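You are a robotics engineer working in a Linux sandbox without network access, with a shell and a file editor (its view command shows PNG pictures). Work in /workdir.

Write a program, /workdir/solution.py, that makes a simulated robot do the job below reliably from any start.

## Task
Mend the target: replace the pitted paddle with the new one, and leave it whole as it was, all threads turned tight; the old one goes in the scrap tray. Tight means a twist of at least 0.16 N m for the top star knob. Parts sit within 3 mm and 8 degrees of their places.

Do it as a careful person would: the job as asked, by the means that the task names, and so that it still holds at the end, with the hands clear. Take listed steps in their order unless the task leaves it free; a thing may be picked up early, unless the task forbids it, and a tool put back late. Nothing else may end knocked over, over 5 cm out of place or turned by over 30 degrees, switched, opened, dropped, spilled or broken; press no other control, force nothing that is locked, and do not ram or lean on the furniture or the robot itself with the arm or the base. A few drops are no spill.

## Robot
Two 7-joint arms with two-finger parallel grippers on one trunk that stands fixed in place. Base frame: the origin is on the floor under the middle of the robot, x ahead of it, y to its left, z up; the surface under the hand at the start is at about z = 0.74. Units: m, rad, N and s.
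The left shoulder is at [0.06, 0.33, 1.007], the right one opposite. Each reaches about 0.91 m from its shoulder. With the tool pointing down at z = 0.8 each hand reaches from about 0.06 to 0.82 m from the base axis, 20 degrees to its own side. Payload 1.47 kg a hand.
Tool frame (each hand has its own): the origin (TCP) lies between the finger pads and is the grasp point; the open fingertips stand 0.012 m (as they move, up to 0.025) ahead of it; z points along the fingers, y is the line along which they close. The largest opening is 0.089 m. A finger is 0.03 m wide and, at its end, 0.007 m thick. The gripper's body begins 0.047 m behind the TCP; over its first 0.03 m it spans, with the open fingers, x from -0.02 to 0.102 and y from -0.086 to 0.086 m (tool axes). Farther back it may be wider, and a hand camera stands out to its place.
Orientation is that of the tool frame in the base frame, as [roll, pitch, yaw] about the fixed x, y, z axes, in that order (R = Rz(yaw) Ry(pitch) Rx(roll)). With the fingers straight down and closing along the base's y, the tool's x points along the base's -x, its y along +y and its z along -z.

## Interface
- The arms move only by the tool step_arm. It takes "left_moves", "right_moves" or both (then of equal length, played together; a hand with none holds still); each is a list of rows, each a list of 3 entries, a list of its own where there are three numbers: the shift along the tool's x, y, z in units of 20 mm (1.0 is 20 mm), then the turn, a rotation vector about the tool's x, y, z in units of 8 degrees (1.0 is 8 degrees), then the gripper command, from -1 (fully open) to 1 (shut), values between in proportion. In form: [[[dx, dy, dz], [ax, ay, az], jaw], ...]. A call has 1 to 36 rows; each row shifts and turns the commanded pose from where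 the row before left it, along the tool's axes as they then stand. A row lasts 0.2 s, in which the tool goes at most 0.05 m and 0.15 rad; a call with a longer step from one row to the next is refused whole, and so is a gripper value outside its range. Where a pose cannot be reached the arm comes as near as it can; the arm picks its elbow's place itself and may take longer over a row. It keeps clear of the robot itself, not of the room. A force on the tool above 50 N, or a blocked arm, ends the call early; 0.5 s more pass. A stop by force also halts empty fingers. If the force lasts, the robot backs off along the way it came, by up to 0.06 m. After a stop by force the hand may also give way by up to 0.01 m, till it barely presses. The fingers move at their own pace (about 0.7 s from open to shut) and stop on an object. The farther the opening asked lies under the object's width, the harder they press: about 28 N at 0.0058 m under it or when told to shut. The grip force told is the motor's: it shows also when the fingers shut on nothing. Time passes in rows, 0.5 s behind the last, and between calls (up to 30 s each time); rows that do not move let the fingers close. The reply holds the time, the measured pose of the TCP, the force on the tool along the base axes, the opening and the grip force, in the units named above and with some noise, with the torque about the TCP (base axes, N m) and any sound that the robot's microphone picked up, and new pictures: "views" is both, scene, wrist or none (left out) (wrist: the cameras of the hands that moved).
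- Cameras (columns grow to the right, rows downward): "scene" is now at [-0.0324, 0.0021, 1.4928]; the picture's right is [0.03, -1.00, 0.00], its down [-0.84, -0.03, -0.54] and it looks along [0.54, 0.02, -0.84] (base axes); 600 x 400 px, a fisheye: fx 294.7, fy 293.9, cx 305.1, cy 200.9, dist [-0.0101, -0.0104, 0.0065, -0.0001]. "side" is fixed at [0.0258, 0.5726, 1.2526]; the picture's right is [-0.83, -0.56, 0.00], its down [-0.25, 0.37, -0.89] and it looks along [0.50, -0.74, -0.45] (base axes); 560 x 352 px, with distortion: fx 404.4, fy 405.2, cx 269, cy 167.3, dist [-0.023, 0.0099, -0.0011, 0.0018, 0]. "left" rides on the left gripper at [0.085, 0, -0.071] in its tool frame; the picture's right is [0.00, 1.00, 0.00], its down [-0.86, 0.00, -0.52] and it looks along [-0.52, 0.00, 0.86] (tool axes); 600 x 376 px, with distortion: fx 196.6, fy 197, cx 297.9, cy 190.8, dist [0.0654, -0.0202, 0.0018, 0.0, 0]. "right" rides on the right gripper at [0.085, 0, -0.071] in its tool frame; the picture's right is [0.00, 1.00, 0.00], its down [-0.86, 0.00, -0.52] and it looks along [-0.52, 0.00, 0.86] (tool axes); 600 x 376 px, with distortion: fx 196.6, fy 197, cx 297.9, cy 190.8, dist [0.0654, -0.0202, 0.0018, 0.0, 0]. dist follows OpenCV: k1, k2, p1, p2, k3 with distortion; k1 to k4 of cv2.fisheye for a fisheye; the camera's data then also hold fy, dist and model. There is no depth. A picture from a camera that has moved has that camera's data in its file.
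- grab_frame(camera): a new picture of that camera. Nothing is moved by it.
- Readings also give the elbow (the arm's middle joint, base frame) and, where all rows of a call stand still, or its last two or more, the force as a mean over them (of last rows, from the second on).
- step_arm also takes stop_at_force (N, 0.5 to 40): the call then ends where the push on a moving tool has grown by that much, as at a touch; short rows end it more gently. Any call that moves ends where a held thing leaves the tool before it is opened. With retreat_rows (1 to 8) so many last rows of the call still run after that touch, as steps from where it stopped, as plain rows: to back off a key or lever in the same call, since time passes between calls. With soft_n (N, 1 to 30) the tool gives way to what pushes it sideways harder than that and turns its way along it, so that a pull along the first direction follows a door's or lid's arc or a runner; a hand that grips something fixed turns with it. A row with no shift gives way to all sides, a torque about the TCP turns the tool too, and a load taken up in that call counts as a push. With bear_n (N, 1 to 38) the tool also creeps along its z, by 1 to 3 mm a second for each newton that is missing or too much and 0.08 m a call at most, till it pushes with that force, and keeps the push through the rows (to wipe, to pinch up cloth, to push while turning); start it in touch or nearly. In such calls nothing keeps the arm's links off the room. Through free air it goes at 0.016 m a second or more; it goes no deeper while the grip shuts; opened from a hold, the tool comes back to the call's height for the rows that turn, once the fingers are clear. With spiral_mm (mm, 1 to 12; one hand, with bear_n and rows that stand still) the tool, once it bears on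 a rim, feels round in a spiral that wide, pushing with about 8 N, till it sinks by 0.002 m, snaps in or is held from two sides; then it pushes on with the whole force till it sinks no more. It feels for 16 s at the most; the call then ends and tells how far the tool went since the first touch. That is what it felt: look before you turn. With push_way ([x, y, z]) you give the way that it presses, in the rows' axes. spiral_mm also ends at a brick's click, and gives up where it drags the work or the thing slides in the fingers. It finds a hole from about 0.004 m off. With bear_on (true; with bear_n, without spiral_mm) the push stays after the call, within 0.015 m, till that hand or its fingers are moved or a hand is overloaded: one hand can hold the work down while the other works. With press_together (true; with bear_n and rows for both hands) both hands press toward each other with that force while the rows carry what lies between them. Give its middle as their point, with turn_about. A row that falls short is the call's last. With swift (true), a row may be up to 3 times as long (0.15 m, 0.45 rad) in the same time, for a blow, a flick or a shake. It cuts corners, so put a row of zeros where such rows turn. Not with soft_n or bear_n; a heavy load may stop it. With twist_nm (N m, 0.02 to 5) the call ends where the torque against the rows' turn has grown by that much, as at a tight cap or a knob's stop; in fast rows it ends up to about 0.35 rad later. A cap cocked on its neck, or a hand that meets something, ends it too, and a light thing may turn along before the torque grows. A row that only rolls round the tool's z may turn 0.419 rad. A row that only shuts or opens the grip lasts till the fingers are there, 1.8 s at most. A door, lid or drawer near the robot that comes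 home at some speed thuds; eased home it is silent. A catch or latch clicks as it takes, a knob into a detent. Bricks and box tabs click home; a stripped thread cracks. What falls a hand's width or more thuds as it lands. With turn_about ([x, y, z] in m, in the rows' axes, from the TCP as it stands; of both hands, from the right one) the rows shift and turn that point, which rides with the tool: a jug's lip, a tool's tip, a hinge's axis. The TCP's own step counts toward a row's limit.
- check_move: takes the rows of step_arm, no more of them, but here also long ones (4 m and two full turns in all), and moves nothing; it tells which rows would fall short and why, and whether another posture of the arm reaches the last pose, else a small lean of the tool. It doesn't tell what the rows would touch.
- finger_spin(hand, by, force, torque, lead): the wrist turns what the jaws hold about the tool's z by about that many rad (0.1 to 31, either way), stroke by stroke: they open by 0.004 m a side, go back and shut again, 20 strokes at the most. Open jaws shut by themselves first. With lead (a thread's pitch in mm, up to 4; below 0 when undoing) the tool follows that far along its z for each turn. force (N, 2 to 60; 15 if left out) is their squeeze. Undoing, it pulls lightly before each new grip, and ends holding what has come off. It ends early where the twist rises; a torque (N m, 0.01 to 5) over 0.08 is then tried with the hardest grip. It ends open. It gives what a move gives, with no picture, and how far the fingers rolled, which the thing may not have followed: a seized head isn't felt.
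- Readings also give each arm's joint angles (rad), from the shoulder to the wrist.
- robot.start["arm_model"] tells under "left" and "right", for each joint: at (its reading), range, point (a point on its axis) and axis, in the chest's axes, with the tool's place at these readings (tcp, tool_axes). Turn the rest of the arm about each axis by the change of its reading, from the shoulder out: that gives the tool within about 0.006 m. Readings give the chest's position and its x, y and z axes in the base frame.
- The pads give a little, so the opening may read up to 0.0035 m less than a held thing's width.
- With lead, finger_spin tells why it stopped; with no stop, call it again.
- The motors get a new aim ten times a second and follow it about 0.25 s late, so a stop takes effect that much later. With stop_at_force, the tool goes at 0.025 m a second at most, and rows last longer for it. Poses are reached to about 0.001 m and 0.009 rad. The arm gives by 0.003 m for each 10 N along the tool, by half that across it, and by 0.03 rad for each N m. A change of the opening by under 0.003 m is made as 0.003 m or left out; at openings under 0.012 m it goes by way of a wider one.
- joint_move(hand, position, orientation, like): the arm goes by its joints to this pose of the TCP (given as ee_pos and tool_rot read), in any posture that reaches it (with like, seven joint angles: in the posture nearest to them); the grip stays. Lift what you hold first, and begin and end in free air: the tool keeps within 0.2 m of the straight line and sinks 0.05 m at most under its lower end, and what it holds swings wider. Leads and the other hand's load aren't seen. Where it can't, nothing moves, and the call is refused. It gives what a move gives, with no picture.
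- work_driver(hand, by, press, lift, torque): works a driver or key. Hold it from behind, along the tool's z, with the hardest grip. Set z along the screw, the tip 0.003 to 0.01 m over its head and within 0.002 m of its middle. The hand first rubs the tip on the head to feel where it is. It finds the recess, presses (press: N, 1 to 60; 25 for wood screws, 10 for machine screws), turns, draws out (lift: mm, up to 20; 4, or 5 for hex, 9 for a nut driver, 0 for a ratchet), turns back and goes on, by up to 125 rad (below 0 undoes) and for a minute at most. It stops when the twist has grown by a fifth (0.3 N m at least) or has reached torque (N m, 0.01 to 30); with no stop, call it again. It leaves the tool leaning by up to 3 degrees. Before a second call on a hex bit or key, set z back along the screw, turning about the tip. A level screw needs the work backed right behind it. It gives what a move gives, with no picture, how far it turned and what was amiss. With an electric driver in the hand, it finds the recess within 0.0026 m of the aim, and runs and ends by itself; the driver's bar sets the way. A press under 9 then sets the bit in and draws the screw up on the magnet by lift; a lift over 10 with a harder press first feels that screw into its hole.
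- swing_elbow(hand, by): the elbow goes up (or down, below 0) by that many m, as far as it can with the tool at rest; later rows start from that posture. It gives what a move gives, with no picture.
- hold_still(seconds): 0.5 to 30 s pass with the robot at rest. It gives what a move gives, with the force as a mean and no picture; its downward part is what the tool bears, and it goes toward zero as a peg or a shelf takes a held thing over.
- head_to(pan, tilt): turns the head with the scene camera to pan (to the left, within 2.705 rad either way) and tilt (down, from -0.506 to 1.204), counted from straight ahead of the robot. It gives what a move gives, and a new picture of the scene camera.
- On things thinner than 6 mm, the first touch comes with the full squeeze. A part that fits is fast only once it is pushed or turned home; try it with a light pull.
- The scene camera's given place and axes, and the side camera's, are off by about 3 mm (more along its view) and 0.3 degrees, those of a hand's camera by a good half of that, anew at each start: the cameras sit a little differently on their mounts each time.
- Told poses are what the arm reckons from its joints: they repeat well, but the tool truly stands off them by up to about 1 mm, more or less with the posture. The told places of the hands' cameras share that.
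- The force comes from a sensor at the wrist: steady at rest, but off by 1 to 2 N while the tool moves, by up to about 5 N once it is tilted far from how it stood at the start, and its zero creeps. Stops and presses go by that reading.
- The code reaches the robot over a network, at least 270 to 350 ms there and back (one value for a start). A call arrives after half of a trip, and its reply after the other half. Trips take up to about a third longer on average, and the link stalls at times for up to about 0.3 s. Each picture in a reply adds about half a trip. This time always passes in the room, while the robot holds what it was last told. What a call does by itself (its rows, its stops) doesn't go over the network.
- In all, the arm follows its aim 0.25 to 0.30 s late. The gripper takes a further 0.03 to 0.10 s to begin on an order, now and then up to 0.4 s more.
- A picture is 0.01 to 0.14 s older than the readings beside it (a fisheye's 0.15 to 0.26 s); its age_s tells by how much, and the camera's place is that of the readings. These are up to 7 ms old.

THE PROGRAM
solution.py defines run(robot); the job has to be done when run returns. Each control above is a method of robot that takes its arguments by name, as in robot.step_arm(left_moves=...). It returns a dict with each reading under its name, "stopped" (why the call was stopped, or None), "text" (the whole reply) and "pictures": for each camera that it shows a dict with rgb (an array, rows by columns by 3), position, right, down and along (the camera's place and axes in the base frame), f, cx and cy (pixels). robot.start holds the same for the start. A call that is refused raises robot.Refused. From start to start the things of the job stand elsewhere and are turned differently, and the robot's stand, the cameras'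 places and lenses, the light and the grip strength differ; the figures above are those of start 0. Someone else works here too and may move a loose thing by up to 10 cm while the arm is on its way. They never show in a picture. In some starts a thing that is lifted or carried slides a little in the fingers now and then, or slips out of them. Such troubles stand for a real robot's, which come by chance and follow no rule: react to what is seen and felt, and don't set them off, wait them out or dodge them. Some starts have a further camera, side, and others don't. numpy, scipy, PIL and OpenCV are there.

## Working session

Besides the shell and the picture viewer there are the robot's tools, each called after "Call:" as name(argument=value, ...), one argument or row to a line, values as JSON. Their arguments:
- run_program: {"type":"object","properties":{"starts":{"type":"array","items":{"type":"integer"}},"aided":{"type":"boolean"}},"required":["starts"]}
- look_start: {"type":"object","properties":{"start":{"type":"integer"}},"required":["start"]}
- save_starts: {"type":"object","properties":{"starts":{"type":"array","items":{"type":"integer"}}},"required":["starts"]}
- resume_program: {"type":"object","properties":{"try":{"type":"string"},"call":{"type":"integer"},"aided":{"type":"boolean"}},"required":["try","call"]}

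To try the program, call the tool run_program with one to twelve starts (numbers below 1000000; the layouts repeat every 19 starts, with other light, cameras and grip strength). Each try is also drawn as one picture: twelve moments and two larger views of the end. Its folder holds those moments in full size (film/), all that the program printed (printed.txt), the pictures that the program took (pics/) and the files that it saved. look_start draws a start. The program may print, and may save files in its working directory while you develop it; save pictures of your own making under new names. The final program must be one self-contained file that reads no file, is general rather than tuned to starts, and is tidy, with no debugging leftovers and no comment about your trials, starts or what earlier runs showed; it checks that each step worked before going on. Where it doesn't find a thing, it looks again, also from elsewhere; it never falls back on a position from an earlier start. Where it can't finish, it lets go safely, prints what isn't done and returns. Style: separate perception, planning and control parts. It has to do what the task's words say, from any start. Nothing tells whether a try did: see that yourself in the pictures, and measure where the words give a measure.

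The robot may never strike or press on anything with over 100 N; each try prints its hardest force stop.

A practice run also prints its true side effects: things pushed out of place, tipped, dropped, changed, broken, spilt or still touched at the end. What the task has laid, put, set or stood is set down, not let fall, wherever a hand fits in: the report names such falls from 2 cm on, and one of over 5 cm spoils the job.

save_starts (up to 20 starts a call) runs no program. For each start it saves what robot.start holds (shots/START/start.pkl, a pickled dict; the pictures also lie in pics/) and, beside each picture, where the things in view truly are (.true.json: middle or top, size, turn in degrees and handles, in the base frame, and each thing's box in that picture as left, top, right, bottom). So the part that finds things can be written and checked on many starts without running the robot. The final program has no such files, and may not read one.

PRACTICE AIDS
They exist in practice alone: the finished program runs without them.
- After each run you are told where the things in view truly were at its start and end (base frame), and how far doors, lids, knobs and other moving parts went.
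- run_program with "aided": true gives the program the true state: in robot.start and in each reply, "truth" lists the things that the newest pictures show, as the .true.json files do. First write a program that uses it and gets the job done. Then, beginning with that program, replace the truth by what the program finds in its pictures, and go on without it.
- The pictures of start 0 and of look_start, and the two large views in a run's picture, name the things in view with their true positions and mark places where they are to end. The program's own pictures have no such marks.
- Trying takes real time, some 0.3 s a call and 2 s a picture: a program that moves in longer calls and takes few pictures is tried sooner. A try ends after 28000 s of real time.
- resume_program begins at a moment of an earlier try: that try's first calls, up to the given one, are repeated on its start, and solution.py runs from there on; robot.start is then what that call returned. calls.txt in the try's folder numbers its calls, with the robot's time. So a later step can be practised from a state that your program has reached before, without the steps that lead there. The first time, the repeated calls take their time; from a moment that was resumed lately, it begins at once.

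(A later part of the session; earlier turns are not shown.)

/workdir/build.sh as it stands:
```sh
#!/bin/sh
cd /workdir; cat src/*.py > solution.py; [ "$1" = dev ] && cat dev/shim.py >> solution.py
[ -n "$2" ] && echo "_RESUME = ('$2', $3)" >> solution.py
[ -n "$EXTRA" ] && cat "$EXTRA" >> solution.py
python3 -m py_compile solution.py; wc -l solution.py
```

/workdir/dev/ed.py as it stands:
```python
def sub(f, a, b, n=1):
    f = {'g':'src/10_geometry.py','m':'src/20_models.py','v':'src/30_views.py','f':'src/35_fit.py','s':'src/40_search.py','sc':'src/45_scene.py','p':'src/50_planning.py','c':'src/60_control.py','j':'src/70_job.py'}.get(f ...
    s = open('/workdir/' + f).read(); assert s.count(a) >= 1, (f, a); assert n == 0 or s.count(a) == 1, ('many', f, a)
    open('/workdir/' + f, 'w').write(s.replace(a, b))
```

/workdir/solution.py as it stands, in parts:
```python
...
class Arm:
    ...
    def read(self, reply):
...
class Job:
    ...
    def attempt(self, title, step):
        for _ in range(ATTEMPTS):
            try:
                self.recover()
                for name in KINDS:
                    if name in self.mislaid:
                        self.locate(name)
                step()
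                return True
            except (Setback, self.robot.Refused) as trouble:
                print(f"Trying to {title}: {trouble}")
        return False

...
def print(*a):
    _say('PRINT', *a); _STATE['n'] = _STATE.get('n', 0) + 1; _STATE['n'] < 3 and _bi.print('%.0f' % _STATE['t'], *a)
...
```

View /workdir/pics/m.png

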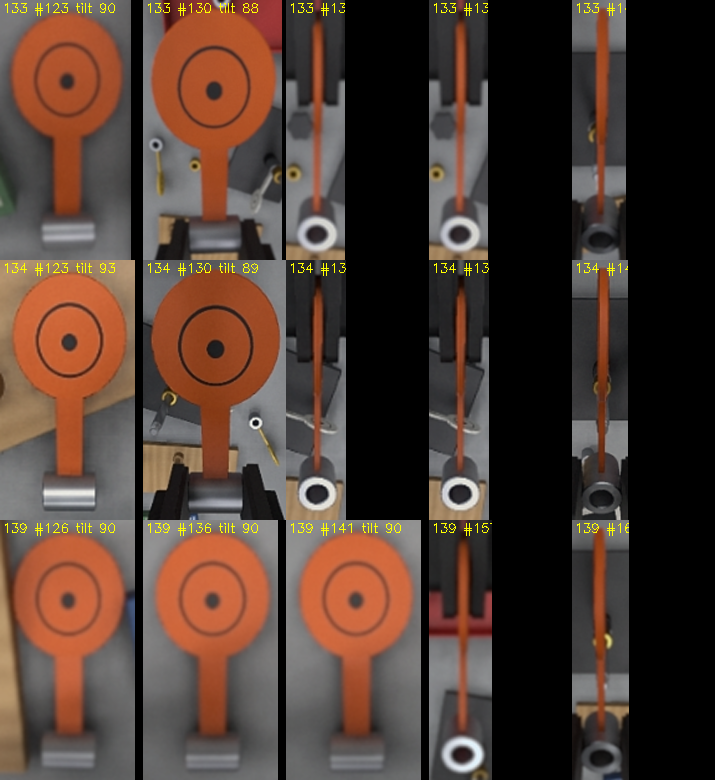

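```bash
cd /workdir && python3 - <<'E'
exec(open('/workdir/dev/ed.py').read())
s=open('src/10_geometry.py').read()
head='''"""Mends the paddle target: takes it apart down to the pitted paddle, puts that in the scrap tray, builds it up again
with the new paddle, and screws the knob tight.

Perception fits models of the things to pictures from the right hand's camera. Planning chooses grasps and free places.
Control moves an arm. The job strings the steps together, checks each of them, and tries again after a setback.
"""

'''
if not s.startswith('"""'): open('src/10_geometry.py','w').write(head+s)
sub('j','''            except (Setback, self.robot.Refused) as trouble:''','''            except (Setback, self.robot.Refused, LookupError, ValueError) as trouble:''')
E
./build.sh; awk 'length>120' solution.py; python3 - <<'E'
import ast,re,collections
src=open('/workdir/solution.py').read(); t=ast.parse(src)
names=collections.Counter(re.findall(r'[A-Za-z_][A-Za-z_0-9]*',src))
for n in ast.walk(t):
    if isinstance(n,(ast.FunctionDef,ast.ClassDef)) and names[n.name]<2: print('unused def',n.name)
for n in t.body:
    if isinstance(n,ast.Assign):
        for x in ast.walk(n.targets[0]):
            if isinstance(x,ast.Name) and names[x.id]<2: print('unused const',x.id)
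for n in ast.walk(t):
    if isinstance(n,ast.FunctionDef):
        st={x.id for x in ast.walk(n) if isinstance(x,ast.Name) and isinstance(x.ctx,ast.Store)}|{a.arg for a in n.args.args}
        ld={x.id for x in ast.walk(n) if isinstance(x,ast.Name) and isinstance(x.ctx,ast.Load)}
        for v in st-ld-{'_','self'}: print('unused local',n.name,v)
E
python3 -m pyflakes solution.py 2>&1 | head; grep -n -i -E "truth|open\(|pickle|debug|start [0-9]|trial" solution.py
```

```text
2056 solution.py
python3.13: No module named pyflakes
```

```bash
cd /workdir && cp solution.py fallback_v5.py && ls runs | grep -E "start2[3-9][0-9]"
```

```text
(no output)
```

Call:
run_program(
  starts=[230,231,232,233,234,235,236,237,238,239,240,241],
)

```text
start 230: the program ran to its end; ended at 647 s after 250 calls; force stops 0; side effects: none; picture: runs/045_start230/film.png
truly, at the start (base frame, m): target stand middle [0.454, -0.075, 0.826], turned -98.0 degrees; white paddle middle [0.449, -0.115, 0.789], turned -98.0 degrees; brass sleeve middle [0.454, -0.075, 0.813], turned -98.0 degrees; new paddle middle [0.278, -0.196, 0.759], turned -65.0 degrees; brass sleeve middle [0.454, -0.075, 0.861], turned -98.0 degrees; yellow paddle middle [0.449, -0.115, 0.884], turned -98.0 degrees; top star knob middle [0.454, -0.075, 0.914], turned -98.0 degrees; pitted paddle middle [0.46, -0.035, 0.837], turned 82.0 degrees; scrap tray top [0.435, 0.14, 0.744], turned -90.0 degrees; scrap tray middle [0.435, 0.14, 0.755], turned -90.0 degrees
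truly, at the end (base frame, m): target stand middle [0.456, -0.077, 0.826], turned -97.0 degrees; white paddle middle [0.451, -0.116, 0.789], turned -97.0 degrees; brass sleeve middle [0.456, -0.076, 0.813], turned -97.0 degrees; new paddle middle [0.462, -0.037, 0.836], turned 82.0 degrees; brass sleeve middle [0.456, -0.076, 0.861], turned -3.0 degrees; yellow paddle middle [0.452, -0.117, 0.884], turned -96.0 degrees; top star knob middle [0.456, -0.077, 0.914], turned -78.0 degrees; pitted paddle middle [0.436, 0.143, 0.763], turned 52.0 degrees; scrap tray top [0.435, 0.14, 0.744], turned -90.0 degrees; patch pack middle [0.345, -0.43, 0.749], turned -86.0 degrees; wooden peg block middle [0.402, -0.288, 0.765], turned -80.0 degrees; mop box middle [0.445, -0.43, 0.748], turned -86.0 degrees; mailer left inner wall middle [0.38, -0.558, 0.741], turned to 0.0 degrees (shut 90.0, open 0.0); mailer left wall top middle [0.38, -0.59, 0.741], turned to 0.0 degrees (shut 90.0, open 0.0); mailer left outer wall middle [0.38, -0.622, 0.741], turned to -0.0 degrees (shut 90.0, open 0.0); mailer left front ear middle [0.296, -0.63, 0.741], turned to -0.0 degrees (shut 90.0, open 0.0)
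truly, parts that move: mailer left inner wall turns from 90 (shut) to 0 (open) degrees: 0 at the start, 0 to 0 on the way, 0 at the end; mailer left wall top turns from 90 (shut) to 0 (open) degrees: 0 at the start, 0 to 0 on the way, 0 at the end; mailer left outer wall turns from 90 (shut) to 0 (open) degrees: -0 at the start, -0 to -0 on the way, -0 at the end; mailer left front ear turns from 90 (shut) to 0 (open) degrees: -0 at the start, -0 to -0 on the way, -0 at the end; mailer left lid wing turns from 90 (shut) to 0 (open) degrees: 0 at the start, 0 to 0 on the way, 0 at the end; mailer left back ear turns from 90 (shut) to 0 (open) degrees: 0 at the start, 0 to 0 on the way, 0 at the end
Trying to put back the yellow paddle: the part slipped out of the fingers

start 231: the program ran to its end; ended at 645 s after 254 calls; force stops 0; side effects: none; picture: runs/045_start231/film.png
truly, at the start (base frame, m): target stand middle [0.478, -0.062, 0.826], turned -51.0 degrees; white paddle middle [0.503, -0.094, 0.789], turned -51.0 degrees; brass sleeve middle [0.478, -0.062, 0.813], turned -51.0 degrees; new paddle middle [0.257, -0.282, 0.773], turned -141.0 degrees; brass sleeve middle [0.478, -0.062, 0.861], turned -51.0 degrees; yellow paddle middle [0.503, -0.094, 0.884], turned -51.0 degrees; top star knob middle [0.478, -0.062, 0.914], turned -51.0 degrees; pitted paddle middle [0.453, -0.03, 0.836], turned 129.0 degrees; scrap tray top [0.385, 0.14, 0.744], turned -90.0 degrees; scrap tray middle [0.385, 0.14, 0.755], turned -90.0 degrees; wooden peg block middle [0.34, -0.273, 0.765], turned -101.0 degrees
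truly, at the end (base frame, m): target stand middle [0.478, -0.062, 0.826], turned -51.0 degrees; white paddle middle [0.503, -0.093, 0.789], turned -51.0 degrees; brass sleeve middle [0.478, -0.062, 0.813], turned -51.0 degrees; new paddle middle [0.452, -0.031, 0.836], turned 129.0 degrees; brass sleeve middle [0.478, -0.062, 0.861], turned 176.0 degrees; yellow paddle middle [0.503, -0.093, 0.884], turned -51.0 degrees; top star knob middle [0.478, -0.062, 0.914], turned -61.0 degrees; pitted paddle middle [0.387, 0.14, 0.763], turned 55.0 degrees; scrap tray top [0.385, 0.14, 0.744], turned -90.0 degrees; patch pack middle [0.295, -0.43, 0.749], turned -86.0 degrees; wooden peg block middle [0.34, -0.273, 0.765], turned -101.0 degrees; mop box middle [0.395, -0.43, 0.748], turned -86.0 degrees; mailer left inner wall middle [0.33, -0.558, 0.741], turned to 0.0 degrees (shut 90.0, open 0.0); mailer left wall top middle [0.33, -0.59, 0.741], turned to 0.0 degrees (shut 90.0, open 0.0); mailer left outer wall middle [0.33, -0.622, 0.741], turned to -0.0 degrees (shut 90.0, open 0.0)
truly, parts that move: mailer left inner wall turns from 90 (shut) to 0 (open) degrees: 0 at the start, 0 to 0 on the way, 0 at the end; mailer left wall top turns from 90 (shut) to 0 (open) degrees: 0 at the start, 0 to 0 on the way, 0 at the end; mailer left outer wall turns from 90 (shut) to 0 (open) degrees: -0 at the start, -0 to -0 on the way, -0 at the end; mailer left lid wing turns from 90 (shut) to 0 (open) degrees: 0 at the start, 0 to 0 on the way, 0 at the end; mailer left back ear turns from 90 (shut) to 0 (open) degrees: 0 at the start, 0 to 0 on the way, 0 at the end; mailer left front ear turns from 90 (shut) to 0 (open) degrees: -0 at the start, -0 to -0 on the way, -0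 at the end

start 232: the program ran to its end; ended at 570 s after 236 calls; force stops 0; side effects: none; picture: runs/045_start232/film.png
truly, at the start (base frame, m): target stand middle [0.395, -0.177, 0.826], turned -94.0 degrees; white paddle middle [0.392, -0.217, 0.789], turned -94.0 degrees; brass sleeve middle [0.395, -0.177, 0.813], turned -94.0 degrees; new paddle middle [0.576, -0.223, 0.759], turned -43.0 degrees; brass sleeve middle [0.395, -0.176, 0.861], turned -94.0 degrees; yellow paddle middle [0.392, -0.217, 0.884], turned -94.0 degrees; top star knob middle [0.395, -0.177, 0.914], turned -94.0 degrees; pitted paddle middle [0.398, -0.136, 0.837], turned 86.0 degrees; scrap tray top [0.435, 0.04, 0.744], turned -90.0 degrees; scrap tray middle [0.435, 0.04, 0.755], turned -90.0 degrees
truly, at the end (base frame, m): target stand middle [0.394, -0.177, 0.826], turned -94.0 degrees; white paddle middle [0.391, -0.217, 0.789], turned -94.0 degrees; brass sleeve middle [0.394, -0.176, 0.813], turned -94.0 degrees; new paddle middle [0.397, -0.137, 0.836], turned 86.0 degrees; brass sleeve middle [0.394, -0.177, 0.861], turned 77.0 degrees; yellow paddle middle [0.391, -0.217, 0.884], turned -94.0 degrees; top star knob middle [0.394, -0.177, 0.914], turned -59.0 degrees; pitted paddle middle [0.436, 0.039, 0.763], turned 45.0 degrees; scrap tray top [0.435, 0.04, 0.744], turned -90.0 degrees; wooden peg block middle [0.44, -0.37, 0.765], turned -90.0 degrees; patch pack middle [0.345, -0.53, 0.749], turned -86.0 degrees; mop box middle [0.445, -0.53, 0.748], turned -86.0 degrees

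start 233: the program ran to its end; ended at 609 s after 241 calls; force stops 0; side effects: none; picture: runs/045_start233/film.png
truly, at the start (base frame, m): target stand middle [0.621, -0.07, 0.826], turned -98.0 degrees; white paddle middle [0.615, -0.11, 0.789], turned -98.0 degrees; brass sleeve middle [0.621, -0.07, 0.813], turned -98.0 degrees; new paddle middle [0.453, -0.145, 0.759], turned 136.0 degrees; brass sleeve middle [0.621, -0.069, 0.861], turned -98.0 degrees; yellow paddle middle [0.615, -0.11, 0.884], turned -98.0 degrees; top star knob middle [0.621, -0.07, 0.914], turned -98.0 degrees; pitted paddle middle [0.626, -0.029, 0.836], turned 82.0 degrees; scrap tray top [0.485, 0.14, 0.744], turned -90.0 degrees; scrap tray middle [0.485, 0.14, 0.755], turned -90.0 degrees
truly, at the end (base frame, m): target stand middle [0.621, -0.07, 0.826], turned -98.0 degrees; white paddle middle [0.615, -0.109, 0.789], turned -98.0 degrees; brass sleeve middle [0.621, -0.069, 0.813], turned -98.0 degrees; new paddle middle [0.626, -0.029, 0.836], turned 82.0 degrees; brass sleeve middle [0.621, -0.069, 0.861], turned 2.0 degrees; yellow paddle middle [0.616, -0.11, 0.884], turned -97.0 degrees; top star knob middle [0.621, -0.07, 0.914], turned -121.0 degrees; pitted paddle middle [0.486, 0.142, 0.763], turned 48.0 degrees; scrap tray top [0.485, 0.14, 0.744], turned -90.0 degrees; patch pack middle [0.395, -0.43, 0.749], turned -86.0 degrees; mop box middle [0.495, -0.43, 0.748], turned -86.0 degrees; wooden peg block middle [0.49, -0.27, 0.765], turned -90.0 degrees; mailer left inner wall middle [0.43, -0.558, 0.741], turned to 0.0 degrees (shut 90.0, open 0.0); mailer left wall top middle [0.43, -0.59, 0.741], turned to 0.0 degrees (shut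 90.0, open 0.0); mailer left front ear middle [0.346, -0.63, 0.741], turned to -0.0 degrees (shut 90.0, open 0.0)
truly, parts that move: mailer left inner wall turns from 90 (shut) to 0 (open) degrees: 0 at the start, 0 to 0 on the way, 0 at the end; mailer left wall top turns from 90 (shut) to 0 (open) degrees: 0 at the start, 0 to 0 on the way, 0 at the end; mailer left front ear turns from 90 (shut) to 0 (open) degrees: -0 at the start, -0 to -0 on the way, -0 at the end; mailer left back ear turns from 90 (shut) to 0 (open) degrees: 0 at the start, 0 to 0 on the way, 0 at the end; mailer left lid wing turns from 90 (shut) to 0 (open) degrees: 0 at the start, 0 to 0 on the way, 0 at the end

start 234: the program ran to its end; ended at 643 s after 273 calls; force stops 0; side effects: none; picture: runs/045_start234/film.png
truly, at the start (base frame, m): target stand middle [0.474, -0.197, 0.826], turned -100.0 degrees; white paddle middle [0.467, -0.237, 0.789], turned -100.0 degrees; brass sleeve middle [0.474, -0.197, 0.813], turned -100.0 degrees; new paddle middle [0.437, -0.457, 0.746], turned -12.0 degrees; brass sleeve middle [0.474, -0.197, 0.861], turned -100.0 degrees; yellow paddle middle [0.467, -0.237, 0.884], turned -100.0 degrees; top star knob middle [0.474, -0.197, 0.914], turned -100.0 degrees; pitted paddle middle [0.482, -0.157, 0.837], turned 80.0 degrees; scrap tray top [0.435, 0.04, 0.744], turned -90.0 degrees; scrap tray middle [0.435, 0.04, 0.755], turned -90.0 degrees
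truly, at the end (base frame, m): target stand middle [0.474, -0.197, 0.826], turned -100.0 degrees; white paddle middle [0.467, -0.237, 0.789], turned -100.0 degrees; brass sleeve middle [0.474, -0.197, 0.813], turned -100.0 degrees; new paddle middle [0.481, -0.157, 0.836], turned 81.0 degrees; brass sleeve middle [0.474, -0.197, 0.861], turned 25.0 degrees; yellow paddle middle [0.467, -0.237, 0.884], turned -100.0 degrees; top star knob middle [0.474, -0.197, 0.914], turned -113.0 degrees; pitted paddle middle [0.435, 0.042, 0.763], turned 45.0 degrees; scrap tray top [0.435, 0.04, 0.744], turned -90.0 degrees; patch pack middle [0.345, -0.53, 0.749], turned -86.0 degrees; wooden peg block middle [0.504, -0.391, 0.765], turned -101.0 degrees; mop box middle [0.445, -0.531, 0.748], turned -86.0 degrees
truly, parts that move: mailer left inner wall turns from 90 (shut) to 0 (open) degrees: 0 at the start, 0 to 0 on the way, 0 at the end; mailer left wall top turns from 90 (shut) to 0 (open) degrees: 0 at the start, 0 to 0 on the way, 0 at the end; mailer left outer wall turns from 90 (shut) to 0 (open) degrees: -0 at the start, -0 to -0 on the way, -0 at the end; mailer left back ear turns from 90 (shut) to 0 (open) degrees: 0 at the start, 0 to 0 on the way, 0 at the end; mailer left lid wing turns from 90 (shut) to 0 (open) degrees: 0 at the start, 0 to 0 on the way, 0 at the end

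start 235: the program ran to its end; ended at 585 s after 237 calls; force stops 0; side effects: none; picture: runs/045_start235/film.png
truly, at the start (base frame, m): target stand middle [0.372, -0.078, 0.826], turned -105.0 degrees; white paddle middle [0.362, -0.117, 0.789], turned -105.0 degrees; brass sleeve middle [0.372, -0.078, 0.813], turned -105.0 degrees; new paddle middle [0.262, -0.239, 0.759], turned -100.0 degrees; brass sleeve middle [0.373, -0.078, 0.861], turned -105.0 degrees; yellow paddle middle [0.362, -0.117, 0.884], turned -105.0 degrees; top star knob middle [0.372, -0.078, 0.914], turned -105.0 degrees; pitted paddle middle [0.383, -0.039, 0.836], turned 75.0 degrees; scrap tray top [0.385, 0.14, 0.744], turned -90.0 degrees; scrap tray middle [0.385, 0.14, 0.755], turned -90.0 degrees; target leaflet middle [0.659, -0.07, 0.873], turned -104.0 degrees; wooden peg block middle [0.39, -0.27, 0.765], turned -90.0 degrees
truly, at the end (base frame, m): target stand middle [0.373, -0.078, 0.826], turned -105.0 degrees; white paddle middle [0.362, -0.117, 0.789], turned -105.0 degrees; brass sleeve middle [0.373, -0.078, 0.813], turned -105.0 degrees; new paddle middle [0.383, -0.039, 0.836], turned 75.0 degrees; brass sleeve middle [0.373, -0.078, 0.861], turned -13.0 degrees; yellow paddle middle [0.362, -0.117, 0.884], turned -105.0 degrees; top star knob middle [0.373, -0.078, 0.914], turned 17.0 degrees; pitted paddle middle [0.389, 0.141, 0.763], turned 55.0 degrees; scrap tray top [0.385, 0.14, 0.744], turned -90.0 degrees; patch pack middle [0.295, -0.43, 0.749], turned -86.0 degrees; mop box middle [0.395, -0.43, 0.748], turned -86.0 degrees; wooden peg block middle [0.39, -0.27, 0.765], turned -90.0 degrees; mailer left inner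 wall middle [0.33, -0.558, 0.741], turned to 0.0 degrees (shut 90.0, open 0.0); mailer left wall top middle [0.33, -0.59, 0.741], turned to 0.0 degrees (shut 90.0, open 0.0); mailer left outer wall middle [0.33, -0.622, 0.741], turned to -0.0 degrees (shut 90.0, open 0.0)
truly, parts that move: mailer left inner wall turns from 90 (shut) to 0 (open) degrees: 0 at the start, 0 to 0 on the way, 0 at the end; mailer left wall top turns from 90 (shut) to 0 (open) degrees: 0 at the start, 0 to 0 on the way, 0 at the end; mailer left outer wall turns from 90 (shut) to 0 (open) degrees: -0 at the start, -0 to -0 on the way, -0 at the end; mailer left lid wing turns from 90 (shut) to 0 (open) degrees: 0 at the start, 0 to 0 on the way, 0 at the end; mailer left back ear turns from 90 (shut) to 0 (open) degrees: 0 at the start, 0 to 0 on the way, 0 at the end

start 236: the program ran to its end; ended at 707 s after 275 calls; force stops 0; side effects: none; picture: runs/045_start236/film.png
truly, at the start (base frame, m): target stand middle [0.478, -0.116, 0.826], turned -94.0 degrees; white paddle middle [0.475, -0.157, 0.789], turned -94.0 degrees; brass sleeve middle [0.478, -0.116, 0.813], turned -94.0 degrees; new paddle middle [0.61, -0.265, 0.759], turned -34.0 degrees; brass sleeve middle [0.478, -0.116, 0.861], turned -94.0 degrees; yellow paddle middle [0.475, -0.157, 0.884], turned -94.0 degrees; top star knob middle [0.478, -0.116, 0.914], turned -94.0 degrees; pitted paddle middle [0.481, -0.076, 0.837], turned 86.0 degrees; scrap tray top [0.535, 0.09, 0.744], turned -90.0 degrees; wooden peg block middle [0.53, -0.319, 0.765], turned -106.0 degrees; patch pack middle [0.445, -0.48, 0.749], turned -86.0 degrees; scrap tray middle [0.535, 0.09, 0.755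], turned -90.0 degrees
truly, at the end (base frame, m): target stand middle [0.477, -0.116, 0.826], turned -93.0 degrees; white paddle middle [0.474, -0.156, 0.789], turned -94.0 degrees; brass sleeve middle [0.477, -0.116, 0.813], turned -94.0 degrees; new paddle middle [0.48, -0.076, 0.836], turned 86.0 degrees; brass sleeve middle [0.477, -0.116, 0.861], turned 79.0 degrees; yellow paddle middle [0.476, -0.156, 0.884], turned -92.0 degrees; top star knob middle [0.477, -0.116, 0.914], turned 154.0 degrees; pitted paddle middle [0.534, 0.088, 0.763], turned 41.0 degrees; scrap tray top [0.535, 0.09, 0.744], turned -90.0 degrees; patch pack middle [0.445, -0.48, 0.749], turned -86.0 degrees; wooden peg block middle [0.53, -0.319, 0.765], turned -106.0 degrees; mop box middle [0.545, -0.48, 0.748], turned -86.0 degrees
truly, parts that move: mailer left inner wall turns from 90 (shut) to 0 (open) degrees: 0 at the start, 0 to 0 on the way, 0 at the end; mailer left wall top turns from 90 (shut) to 0 (open) degrees: 0 at the start, 0 to 0 on the way, 0 at the end; mailer left back ear turns from 90 (shut) to 0 (open) degrees: 0 at the start, 0 to 0 on the way, 0 at the end; mailer left outer wall turns from 90 (shut) to 0 (open) degrees: -0 at the start, -0 to -0 on the way, -0 at the end
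Trying to put back the yellow paddle: the part slipped out of the fingers
Trying to put back the yellow paddle: the yellow paddle does not go down the post

start 237: the program ran to its end; ended at 617 s after 247 calls; force stops 0; side effects: none; picture: runs/045_start237/film.png
truly, at the start (base frame, m): target stand middle [0.488, -0.082, 0.826], turned -72.0 degrees; white paddle middle [0.501, -0.12, 0.789], turned -72.0 degrees; brass sleeve middle [0.488, -0.082, 0.813], turned -72.0 degrees; new paddle middle [0.443, -0.276, 0.773], turned 179.0 degrees; brass sleeve middle [0.488, -0.081, 0.861], turned -72.0 degrees; yellow paddle middle [0.501, -0.12, 0.884], turned -72.0 degrees; top star knob middle [0.488, -0.082, 0.914], turned -72.0 degrees; pitted paddle middle [0.476, -0.043, 0.836], turned 108.0 degrees; scrap tray top [0.435, 0.14, 0.744], turned -90.0 degrees; scrap tray middle [0.435, 0.14, 0.755], turned -90.0 degrees; wooden peg block middle [0.42, -0.284, 0.765], turned -106.0 degrees
truly, at the end (base frame, m): target stand middle [0.488, -0.082, 0.826], turned -72.0 degrees; white paddle middle [0.501, -0.12, 0.789], turned -71.0 degrees; brass sleeve middle [0.488, -0.081, 0.813], turned -71.0 degrees; new paddle middle [0.476, -0.043, 0.836], turned 107.0 degrees; brass sleeve middle [0.488, -0.081, 0.861], turned 166.0 degrees; yellow paddle middle [0.502, -0.119, 0.884], turned -70.0 degrees; top star knob middle [0.488, -0.082, 0.914], turned -83.0 degrees; pitted paddle middle [0.438, 0.139, 0.763], turned 51.0 degrees; scrap tray top [0.435, 0.14, 0.744], turned -90.0 degrees; patch pack middle [0.345, -0.43, 0.749], turned -86.0 degrees; wooden peg block middle [0.421, -0.285, 0.765], turned -106.0 degrees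; mop box middle [0.445, -0.43, 0.748], turned -86.0 degrees; mailer left inner wall middle [0.38, -0.558, 0.741], turned to 0.0 degrees (shut 90.0, open 0.0); mailer left wall top middle [0.38, -0.59, 0.741], turned to 0.0 degrees (shut 90.0, open 0.0); mailer left outer wall middle [0.38, -0.622, 0.741], turned to -0.0 degrees (shut 90.0, open 0.0); mailer left front ear middle [0.296, -0.63, 0.741], turned to -0.0 degrees (shut 90.0, open 0.0)
truly, parts that move: mailer left inner wall turns from 90 (shut) to 0 (open) degrees: 0 at the start, 0 to 0 on the way, 0 at the end; mailer left wall top turns from 90 (shut) to 0 (open) degrees: 0 at the start, 0 to 0 on the way, 0 at the end; mailer left outer wall turns from 90 (shut) to 0 (open) degrees: -0 at the start, -0 to -0 on the way, -0 at the end; mailer left front ear turns from 90 (shut) to 0 (open) degrees: -0 at the start, -0 to -0 on the way, -0 at the end; mailer left lid wing turns from 90 (shut) to 0 (open) degrees: 0 at the start, 0 to 0 on the way, 0 at the end; mailer left back ear turns from 90 (shut) to 0 (open) degrees: 0 at the start, 0 to 0 on the way, 0 at the end

start 238: the program ran to its end; ended at 571 s after 230 calls; force stops 0; side effects: none; picture: runs/045_start238/film.png
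truly, at the start (base frame, m): target stand middle [0.628, -0.038, 0.826], turned -87.0 degrees; white paddle middle [0.63, -0.078, 0.789], turned -87.0 degrees; brass sleeve middle [0.628, -0.038, 0.813], turned -87.0 degrees; new paddle middle [0.487, -0.199, 0.765], turned 147.0 degrees; brass sleeve middle [0.628, -0.037, 0.861], turned -87.0 degrees; yellow paddle middle [0.63, -0.078, 0.884], turned -87.0 degrees; top star knob middle [0.628, -0.038, 0.914], turned -87.0 degrees; pitted paddle middle [0.626, 0.003, 0.837], turned 93.0 degrees; scrap tray top [0.535, 0.19, 0.744], turned -90.0 degrees; scrap tray middle [0.535, 0.19, 0.755], turned -90.0 degrees; wooden peg block middle [0.558, -0.235, 0.765], turned -75.0 degrees
truly, at the end (base frame, m): target stand middle [0.628, -0.038, 0.826], turned -87.0 degrees; white paddle middle [0.63, -0.078, 0.789], turned -87.0 degrees; brass sleeve middle [0.628, -0.038, 0.813], turned -87.0 degrees; new paddle middle [0.627, 0.003, 0.836], turned 92.0 degrees; brass sleeve middle [0.628, -0.038, 0.861], turned -22.0 degrees; yellow paddle middle [0.63, -0.078, 0.884], turned -87.0 degrees; top star knob middle [0.628, -0.038, 0.914], turned -115.0 degrees; pitted paddle middle [0.535, 0.19, 0.763], turned 48.0 degrees; scrap tray top [0.535, 0.19, 0.744], turned -90.0 degrees; patch pack middle [0.445, -0.38, 0.749], turned -86.0 degrees; mop box middle [0.545, -0.38, 0.748], turned -86.0 degrees; mailer left inner wall middle [0.48, -0.508, 0.741], turned to 0.0 degrees (shut 90.0, open 0.0); mailer left front ear middle [0.396, -0.58, 0.741], turned to -0.0 degrees (shut 90.0, open 0.0); mailer left wall top middle [0.48, -0.54, 0.741], turned to 0.0 degrees (shut 90.0, open 0.0); wooden peg block middle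 [0.558, -0.235, 0.765], turned -75.0 degrees; mailer left outer wall middle [0.48, -0.572, 0.741], turned to -0.0 degrees (shut 90.0, open 0.0)
truly, parts that move: mailer left inner wall turns from 90 (shut) to 0 (open) degrees: 0 at the start, 0 to 0 on the way, 0 at the end; mailer left front ear turns from 90 (shut) to 0 (open) degrees: -0 at the start, -0 to -0 on the way, -0 at the end; mailer left wall top turns from 90 (shut) to 0 (open) degrees: 0 at the start, 0 to 0 on the way, 0 at the end; mailer left outer wall turns from 90 (shut) to 0 (open) degrees: -0 at the start, -0 to -0 on the way, -0 at the end; mailer left back ear turns from 90 (shut) to 0 (open) degrees: 0 at the start, 0 to 0 on the way, 0 at the end

start 239: the program ran to its end; ended at 578 s after 232 calls; force stops 0; side effects: none; picture: runs/045_start239/film.png
truly, at the start (base frame, m): target stand middle [0.622, -0.082, 0.826], turned -98.0 degrees; white paddle middle [0.616, -0.122, 0.789], turned -98.0 degrees; brass sleeve middle [0.622, -0.082, 0.813], turned -97.0 degrees; new paddle middle [0.479, -0.294, 0.765], turned -166.0 degrees; brass sleeve middle [0.622, -0.081, 0.861], turned -97.0 degrees; yellow paddle middle [0.616, -0.122, 0.884], turned -98.0 degrees; top star knob middle [0.622, -0.082, 0.914], turned -98.0 degrees; pitted paddle middle [0.627, -0.042, 0.836], turned 83.0 degrees; scrap tray top [0.535, 0.14, 0.744], turned -90.0 degrees; wooden peg block middle [0.615, -0.288, 0.765], turned -103.0 degrees; patch pack middle [0.445, -0.43, 0.749], turned -86.0 degrees; mop box middle [0.545, -0.43, 0.748], turned -86.0 degrees
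truly, at the end (base frame, m): target stand middle [0.622, -0.082, 0.826], turned -98.0 degrees; white paddle middle [0.616, -0.122, 0.789], turned -98.0 degrees; brass sleeve middle [0.622, -0.082, 0.813], turned -97.0 degrees; new paddle middle [0.627, -0.042, 0.836], turned 83.0 degrees; brass sleeve middle [0.622, -0.082, 0.861], turned -15.0 degrees; yellow paddle middle [0.617, -0.122, 0.884], turned -97.0 degrees; top star knob middle [0.622, -0.082, 0.914], turned -59.0 degrees; pitted paddle middle [0.536, 0.142, 0.763], turned 45.0 degrees; scrap tray top [0.535, 0.141, 0.744], turned -90.0 degrees; patch pack middle [0.445, -0.43, 0.749], turned -86.0 degrees; mop box middle [0.545, -0.43, 0.748], turned -86.0 degrees; mailer left inner wall middle [0.48, -0.558, 0.741], turned to 0.0 degrees (shut 90.0, open 0.0)
truly, parts that move: mailer left inner wall turns from 90 (shut) to 0 (open) degrees: 0 at the start, 0 to 0 on the way, 0 at the end; mailer left wall top turns from 90 (shut) to 0 (open) degrees: 0 at the start, 0 to 0 on the way, 0 at the end; mailer left back ear turns from 90 (shut) to 0 (open) degrees: 0 at the start, 0 to 0 on the way, 0 at the end; mailer left outer wall turns from 90 (shut) to 0 (open) degrees: -0 at the start, -0 to -0 on the way, -0 at the end

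start 240: the program ran to its end; ended at 602 s after 238 calls; force stops 0; side effects: none; picture: runs/045_start240/film.png
truly, at the start (base frame, m): target stand middle [0.532, -0.103, 0.826], turned -55.0 degrees; white paddle middle [0.555, -0.136, 0.789], turned -55.0 degrees; brass sleeve middle [0.532, -0.103, 0.813], turned -55.0 degrees; new paddle middle [0.453, -0.315, 0.773], turned -105.0 degrees; brass sleeve middle [0.532, -0.102, 0.861], turned -55.0 degrees; yellow paddle middle [0.555, -0.136, 0.884], turned -55.0 degrees; top star knob middle [0.532, -0.103, 0.914], turned -55.0 degrees; pitted paddle middle [0.509, -0.07, 0.836], turned 125.0 degrees; scrap tray top [0.535, 0.14, 0.744], turned -90.0 degrees; scrap tray middle [0.535, 0.14, 0.755], turned -90.0 degrees; wooden peg block middle [0.51, -0.311, 0.765], turned -90.0 degrees
truly, at the end (base frame, m): target stand middle [0.532, -0.103, 0.826], turned -55.0 degrees; white paddle middle [0.555, -0.135, 0.789], turned -55.0 degrees; brass sleeve middle [0.532, -0.103, 0.813], turned -54.0 degrees; new paddle middle [0.508, -0.071, 0.836], turned 127.0 degrees; brass sleeve middle [0.532, -0.103, 0.861], turned 26.0 degrees; yellow paddle middle [0.556, -0.136, 0.884], turned -54.0 degrees; top star knob middle [0.532, -0.103, 0.914], turned -103.0 degrees; pitted paddle middle [0.538, 0.141, 0.763], turned 45.0 degrees; scrap tray top [0.535, 0.14, 0.744], turned -90.0 degrees; patch pack middle [0.445, -0.43, 0.749], turned -86.0 degrees; wooden peg block middle [0.51, -0.311, 0.765], turned -90.0 degrees; mop box middle [0.545, -0.43, 0.748], turned -86.0 degrees; mailer left inner wall middle [0.48, -0.558, 0.741], turned to 0.0 degrees (shut 90.0, open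 0.0)
truly, parts that move: mailer left inner wall turns from 90 (shut) to 0 (open) degrees: 0 at the start, 0 to 0 on the way, 0 at the end; mailer left wall top turns from 90 (shut) to 0 (open) degrees: 0 at the start, 0 to 0 on the way, 0 at the end; mailer left back ear turns from 90 (shut) to 0 (open) degrees: 0 at the start, 0 to 0 on the way, 0 at the end; mailer left outer wall turns from 90 (shut) to 0 (open) degrees: -0 at the start, -0 to -0 on the way, -0 at the end

start 241: the program ran to its end; ended at 660 s after 267 calls; force stops 0; side effects: none; picture: runs/045_start241/film.png
truly, at the start (base frame, m): target stand middle [0.467, -0.065, 0.826], turned -131.0 degrees; white paddle middle [0.441, -0.095, 0.789], turned -131.0 degrees; brass sleeve middle [0.467, -0.065, 0.813], turned -131.0 degrees; new paddle middle [0.656, -0.154, 0.759], turned -52.0 degrees; brass sleeve middle [0.468, -0.064, 0.861], turned -131.0 degrees; yellow paddle middle [0.441, -0.095, 0.884], turned -131.0 degrees; top star knob middle [0.467, -0.065, 0.914], turned -131.0 degrees; pitted paddle middle [0.494, -0.034, 0.836], turned 49.0 degrees; scrap tray top [0.535, 0.14, 0.744], turned -90.0 degrees; scrap tray middle [0.535, 0.14, 0.755], turned -90.0 degrees; wooden peg block middle [0.583, -0.256, 0.765], turned -80.0 degrees; patch pack middle [0.445, -0.43, 0.749], turned -86.0 degrees; mop box middle [0.545, -0.43, 0.748], turned -86.0 degrees
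truly, at the end (base frame, m): target stand middle [0.467, -0.065, 0.826], turned -131.0 degrees; white paddle middle [0.441, -0.095, 0.789], turned -131.0 degrees; brass sleeve middle [0.467, -0.065, 0.813], turned -131.0 degrees; new paddle middle [0.494, -0.035, 0.836], turned 48.0 degrees; brass sleeve middle [0.467, -0.064, 0.861], turned -71.0 degrees; yellow paddle middle [0.441, -0.095, 0.884], turned -130.0 degrees; top star knob middle [0.467, -0.065, 0.914], turned 146.0 degrees; pitted paddle middle [0.537, 0.141, 0.763], turned 44.0 degrees; scrap tray top [0.535, 0.14, 0.744], turned -90.0 degrees; patch pack middle [0.445, -0.43, 0.749], turned -86.0 degrees; mop box middle [0.545, -0.43, 0.748], turned -86.0 degrees; mailer left inner wall middle [0.48, -0.558, 0.741], turned to 0.0 degrees (shut 90.0, open 0.0)
truly, parts that move: mailer left inner wall turns from 90 (shut) to 0 (open) degrees: 0 at the start, 0 to 0 on the way, 0 at the end; mailer left wall top turns from 90 (shut) to 0 (open) degrees: 0 at the start, 0 to 0 on the way, 0 at the end; mailer left back ear turns from 90 (shut) to 0 (open) degrees: 0 at the start, 0 to 0 on the way, 0 at the end; mailer left outer wall turns from 90 (shut) to 0 (open) degrees: -0 at the start, -0 to -0 on the way, -0 at the end; mailer left front ear turns from 90 (shut) to 0 (open) degrees: -0 at the start, -0 to -0 on the way, -0 at the end
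```

```bash
cd /workdir; cmp solution.py fallback_v5.py && echo same; wc -l solution.py; ls runs | tail -15; python3 -c "import ast;ast.parse(open('solution.py').read());print('ok')"
```

```text
same
2056 solution.py
044_start145
044_start24
044_start36
045_start230
045_start231
045_start232
045_start233
045_start234
045_start235
045_start236
045_start237
045_start238
045_start239
045_start240
045_start241
ok
```

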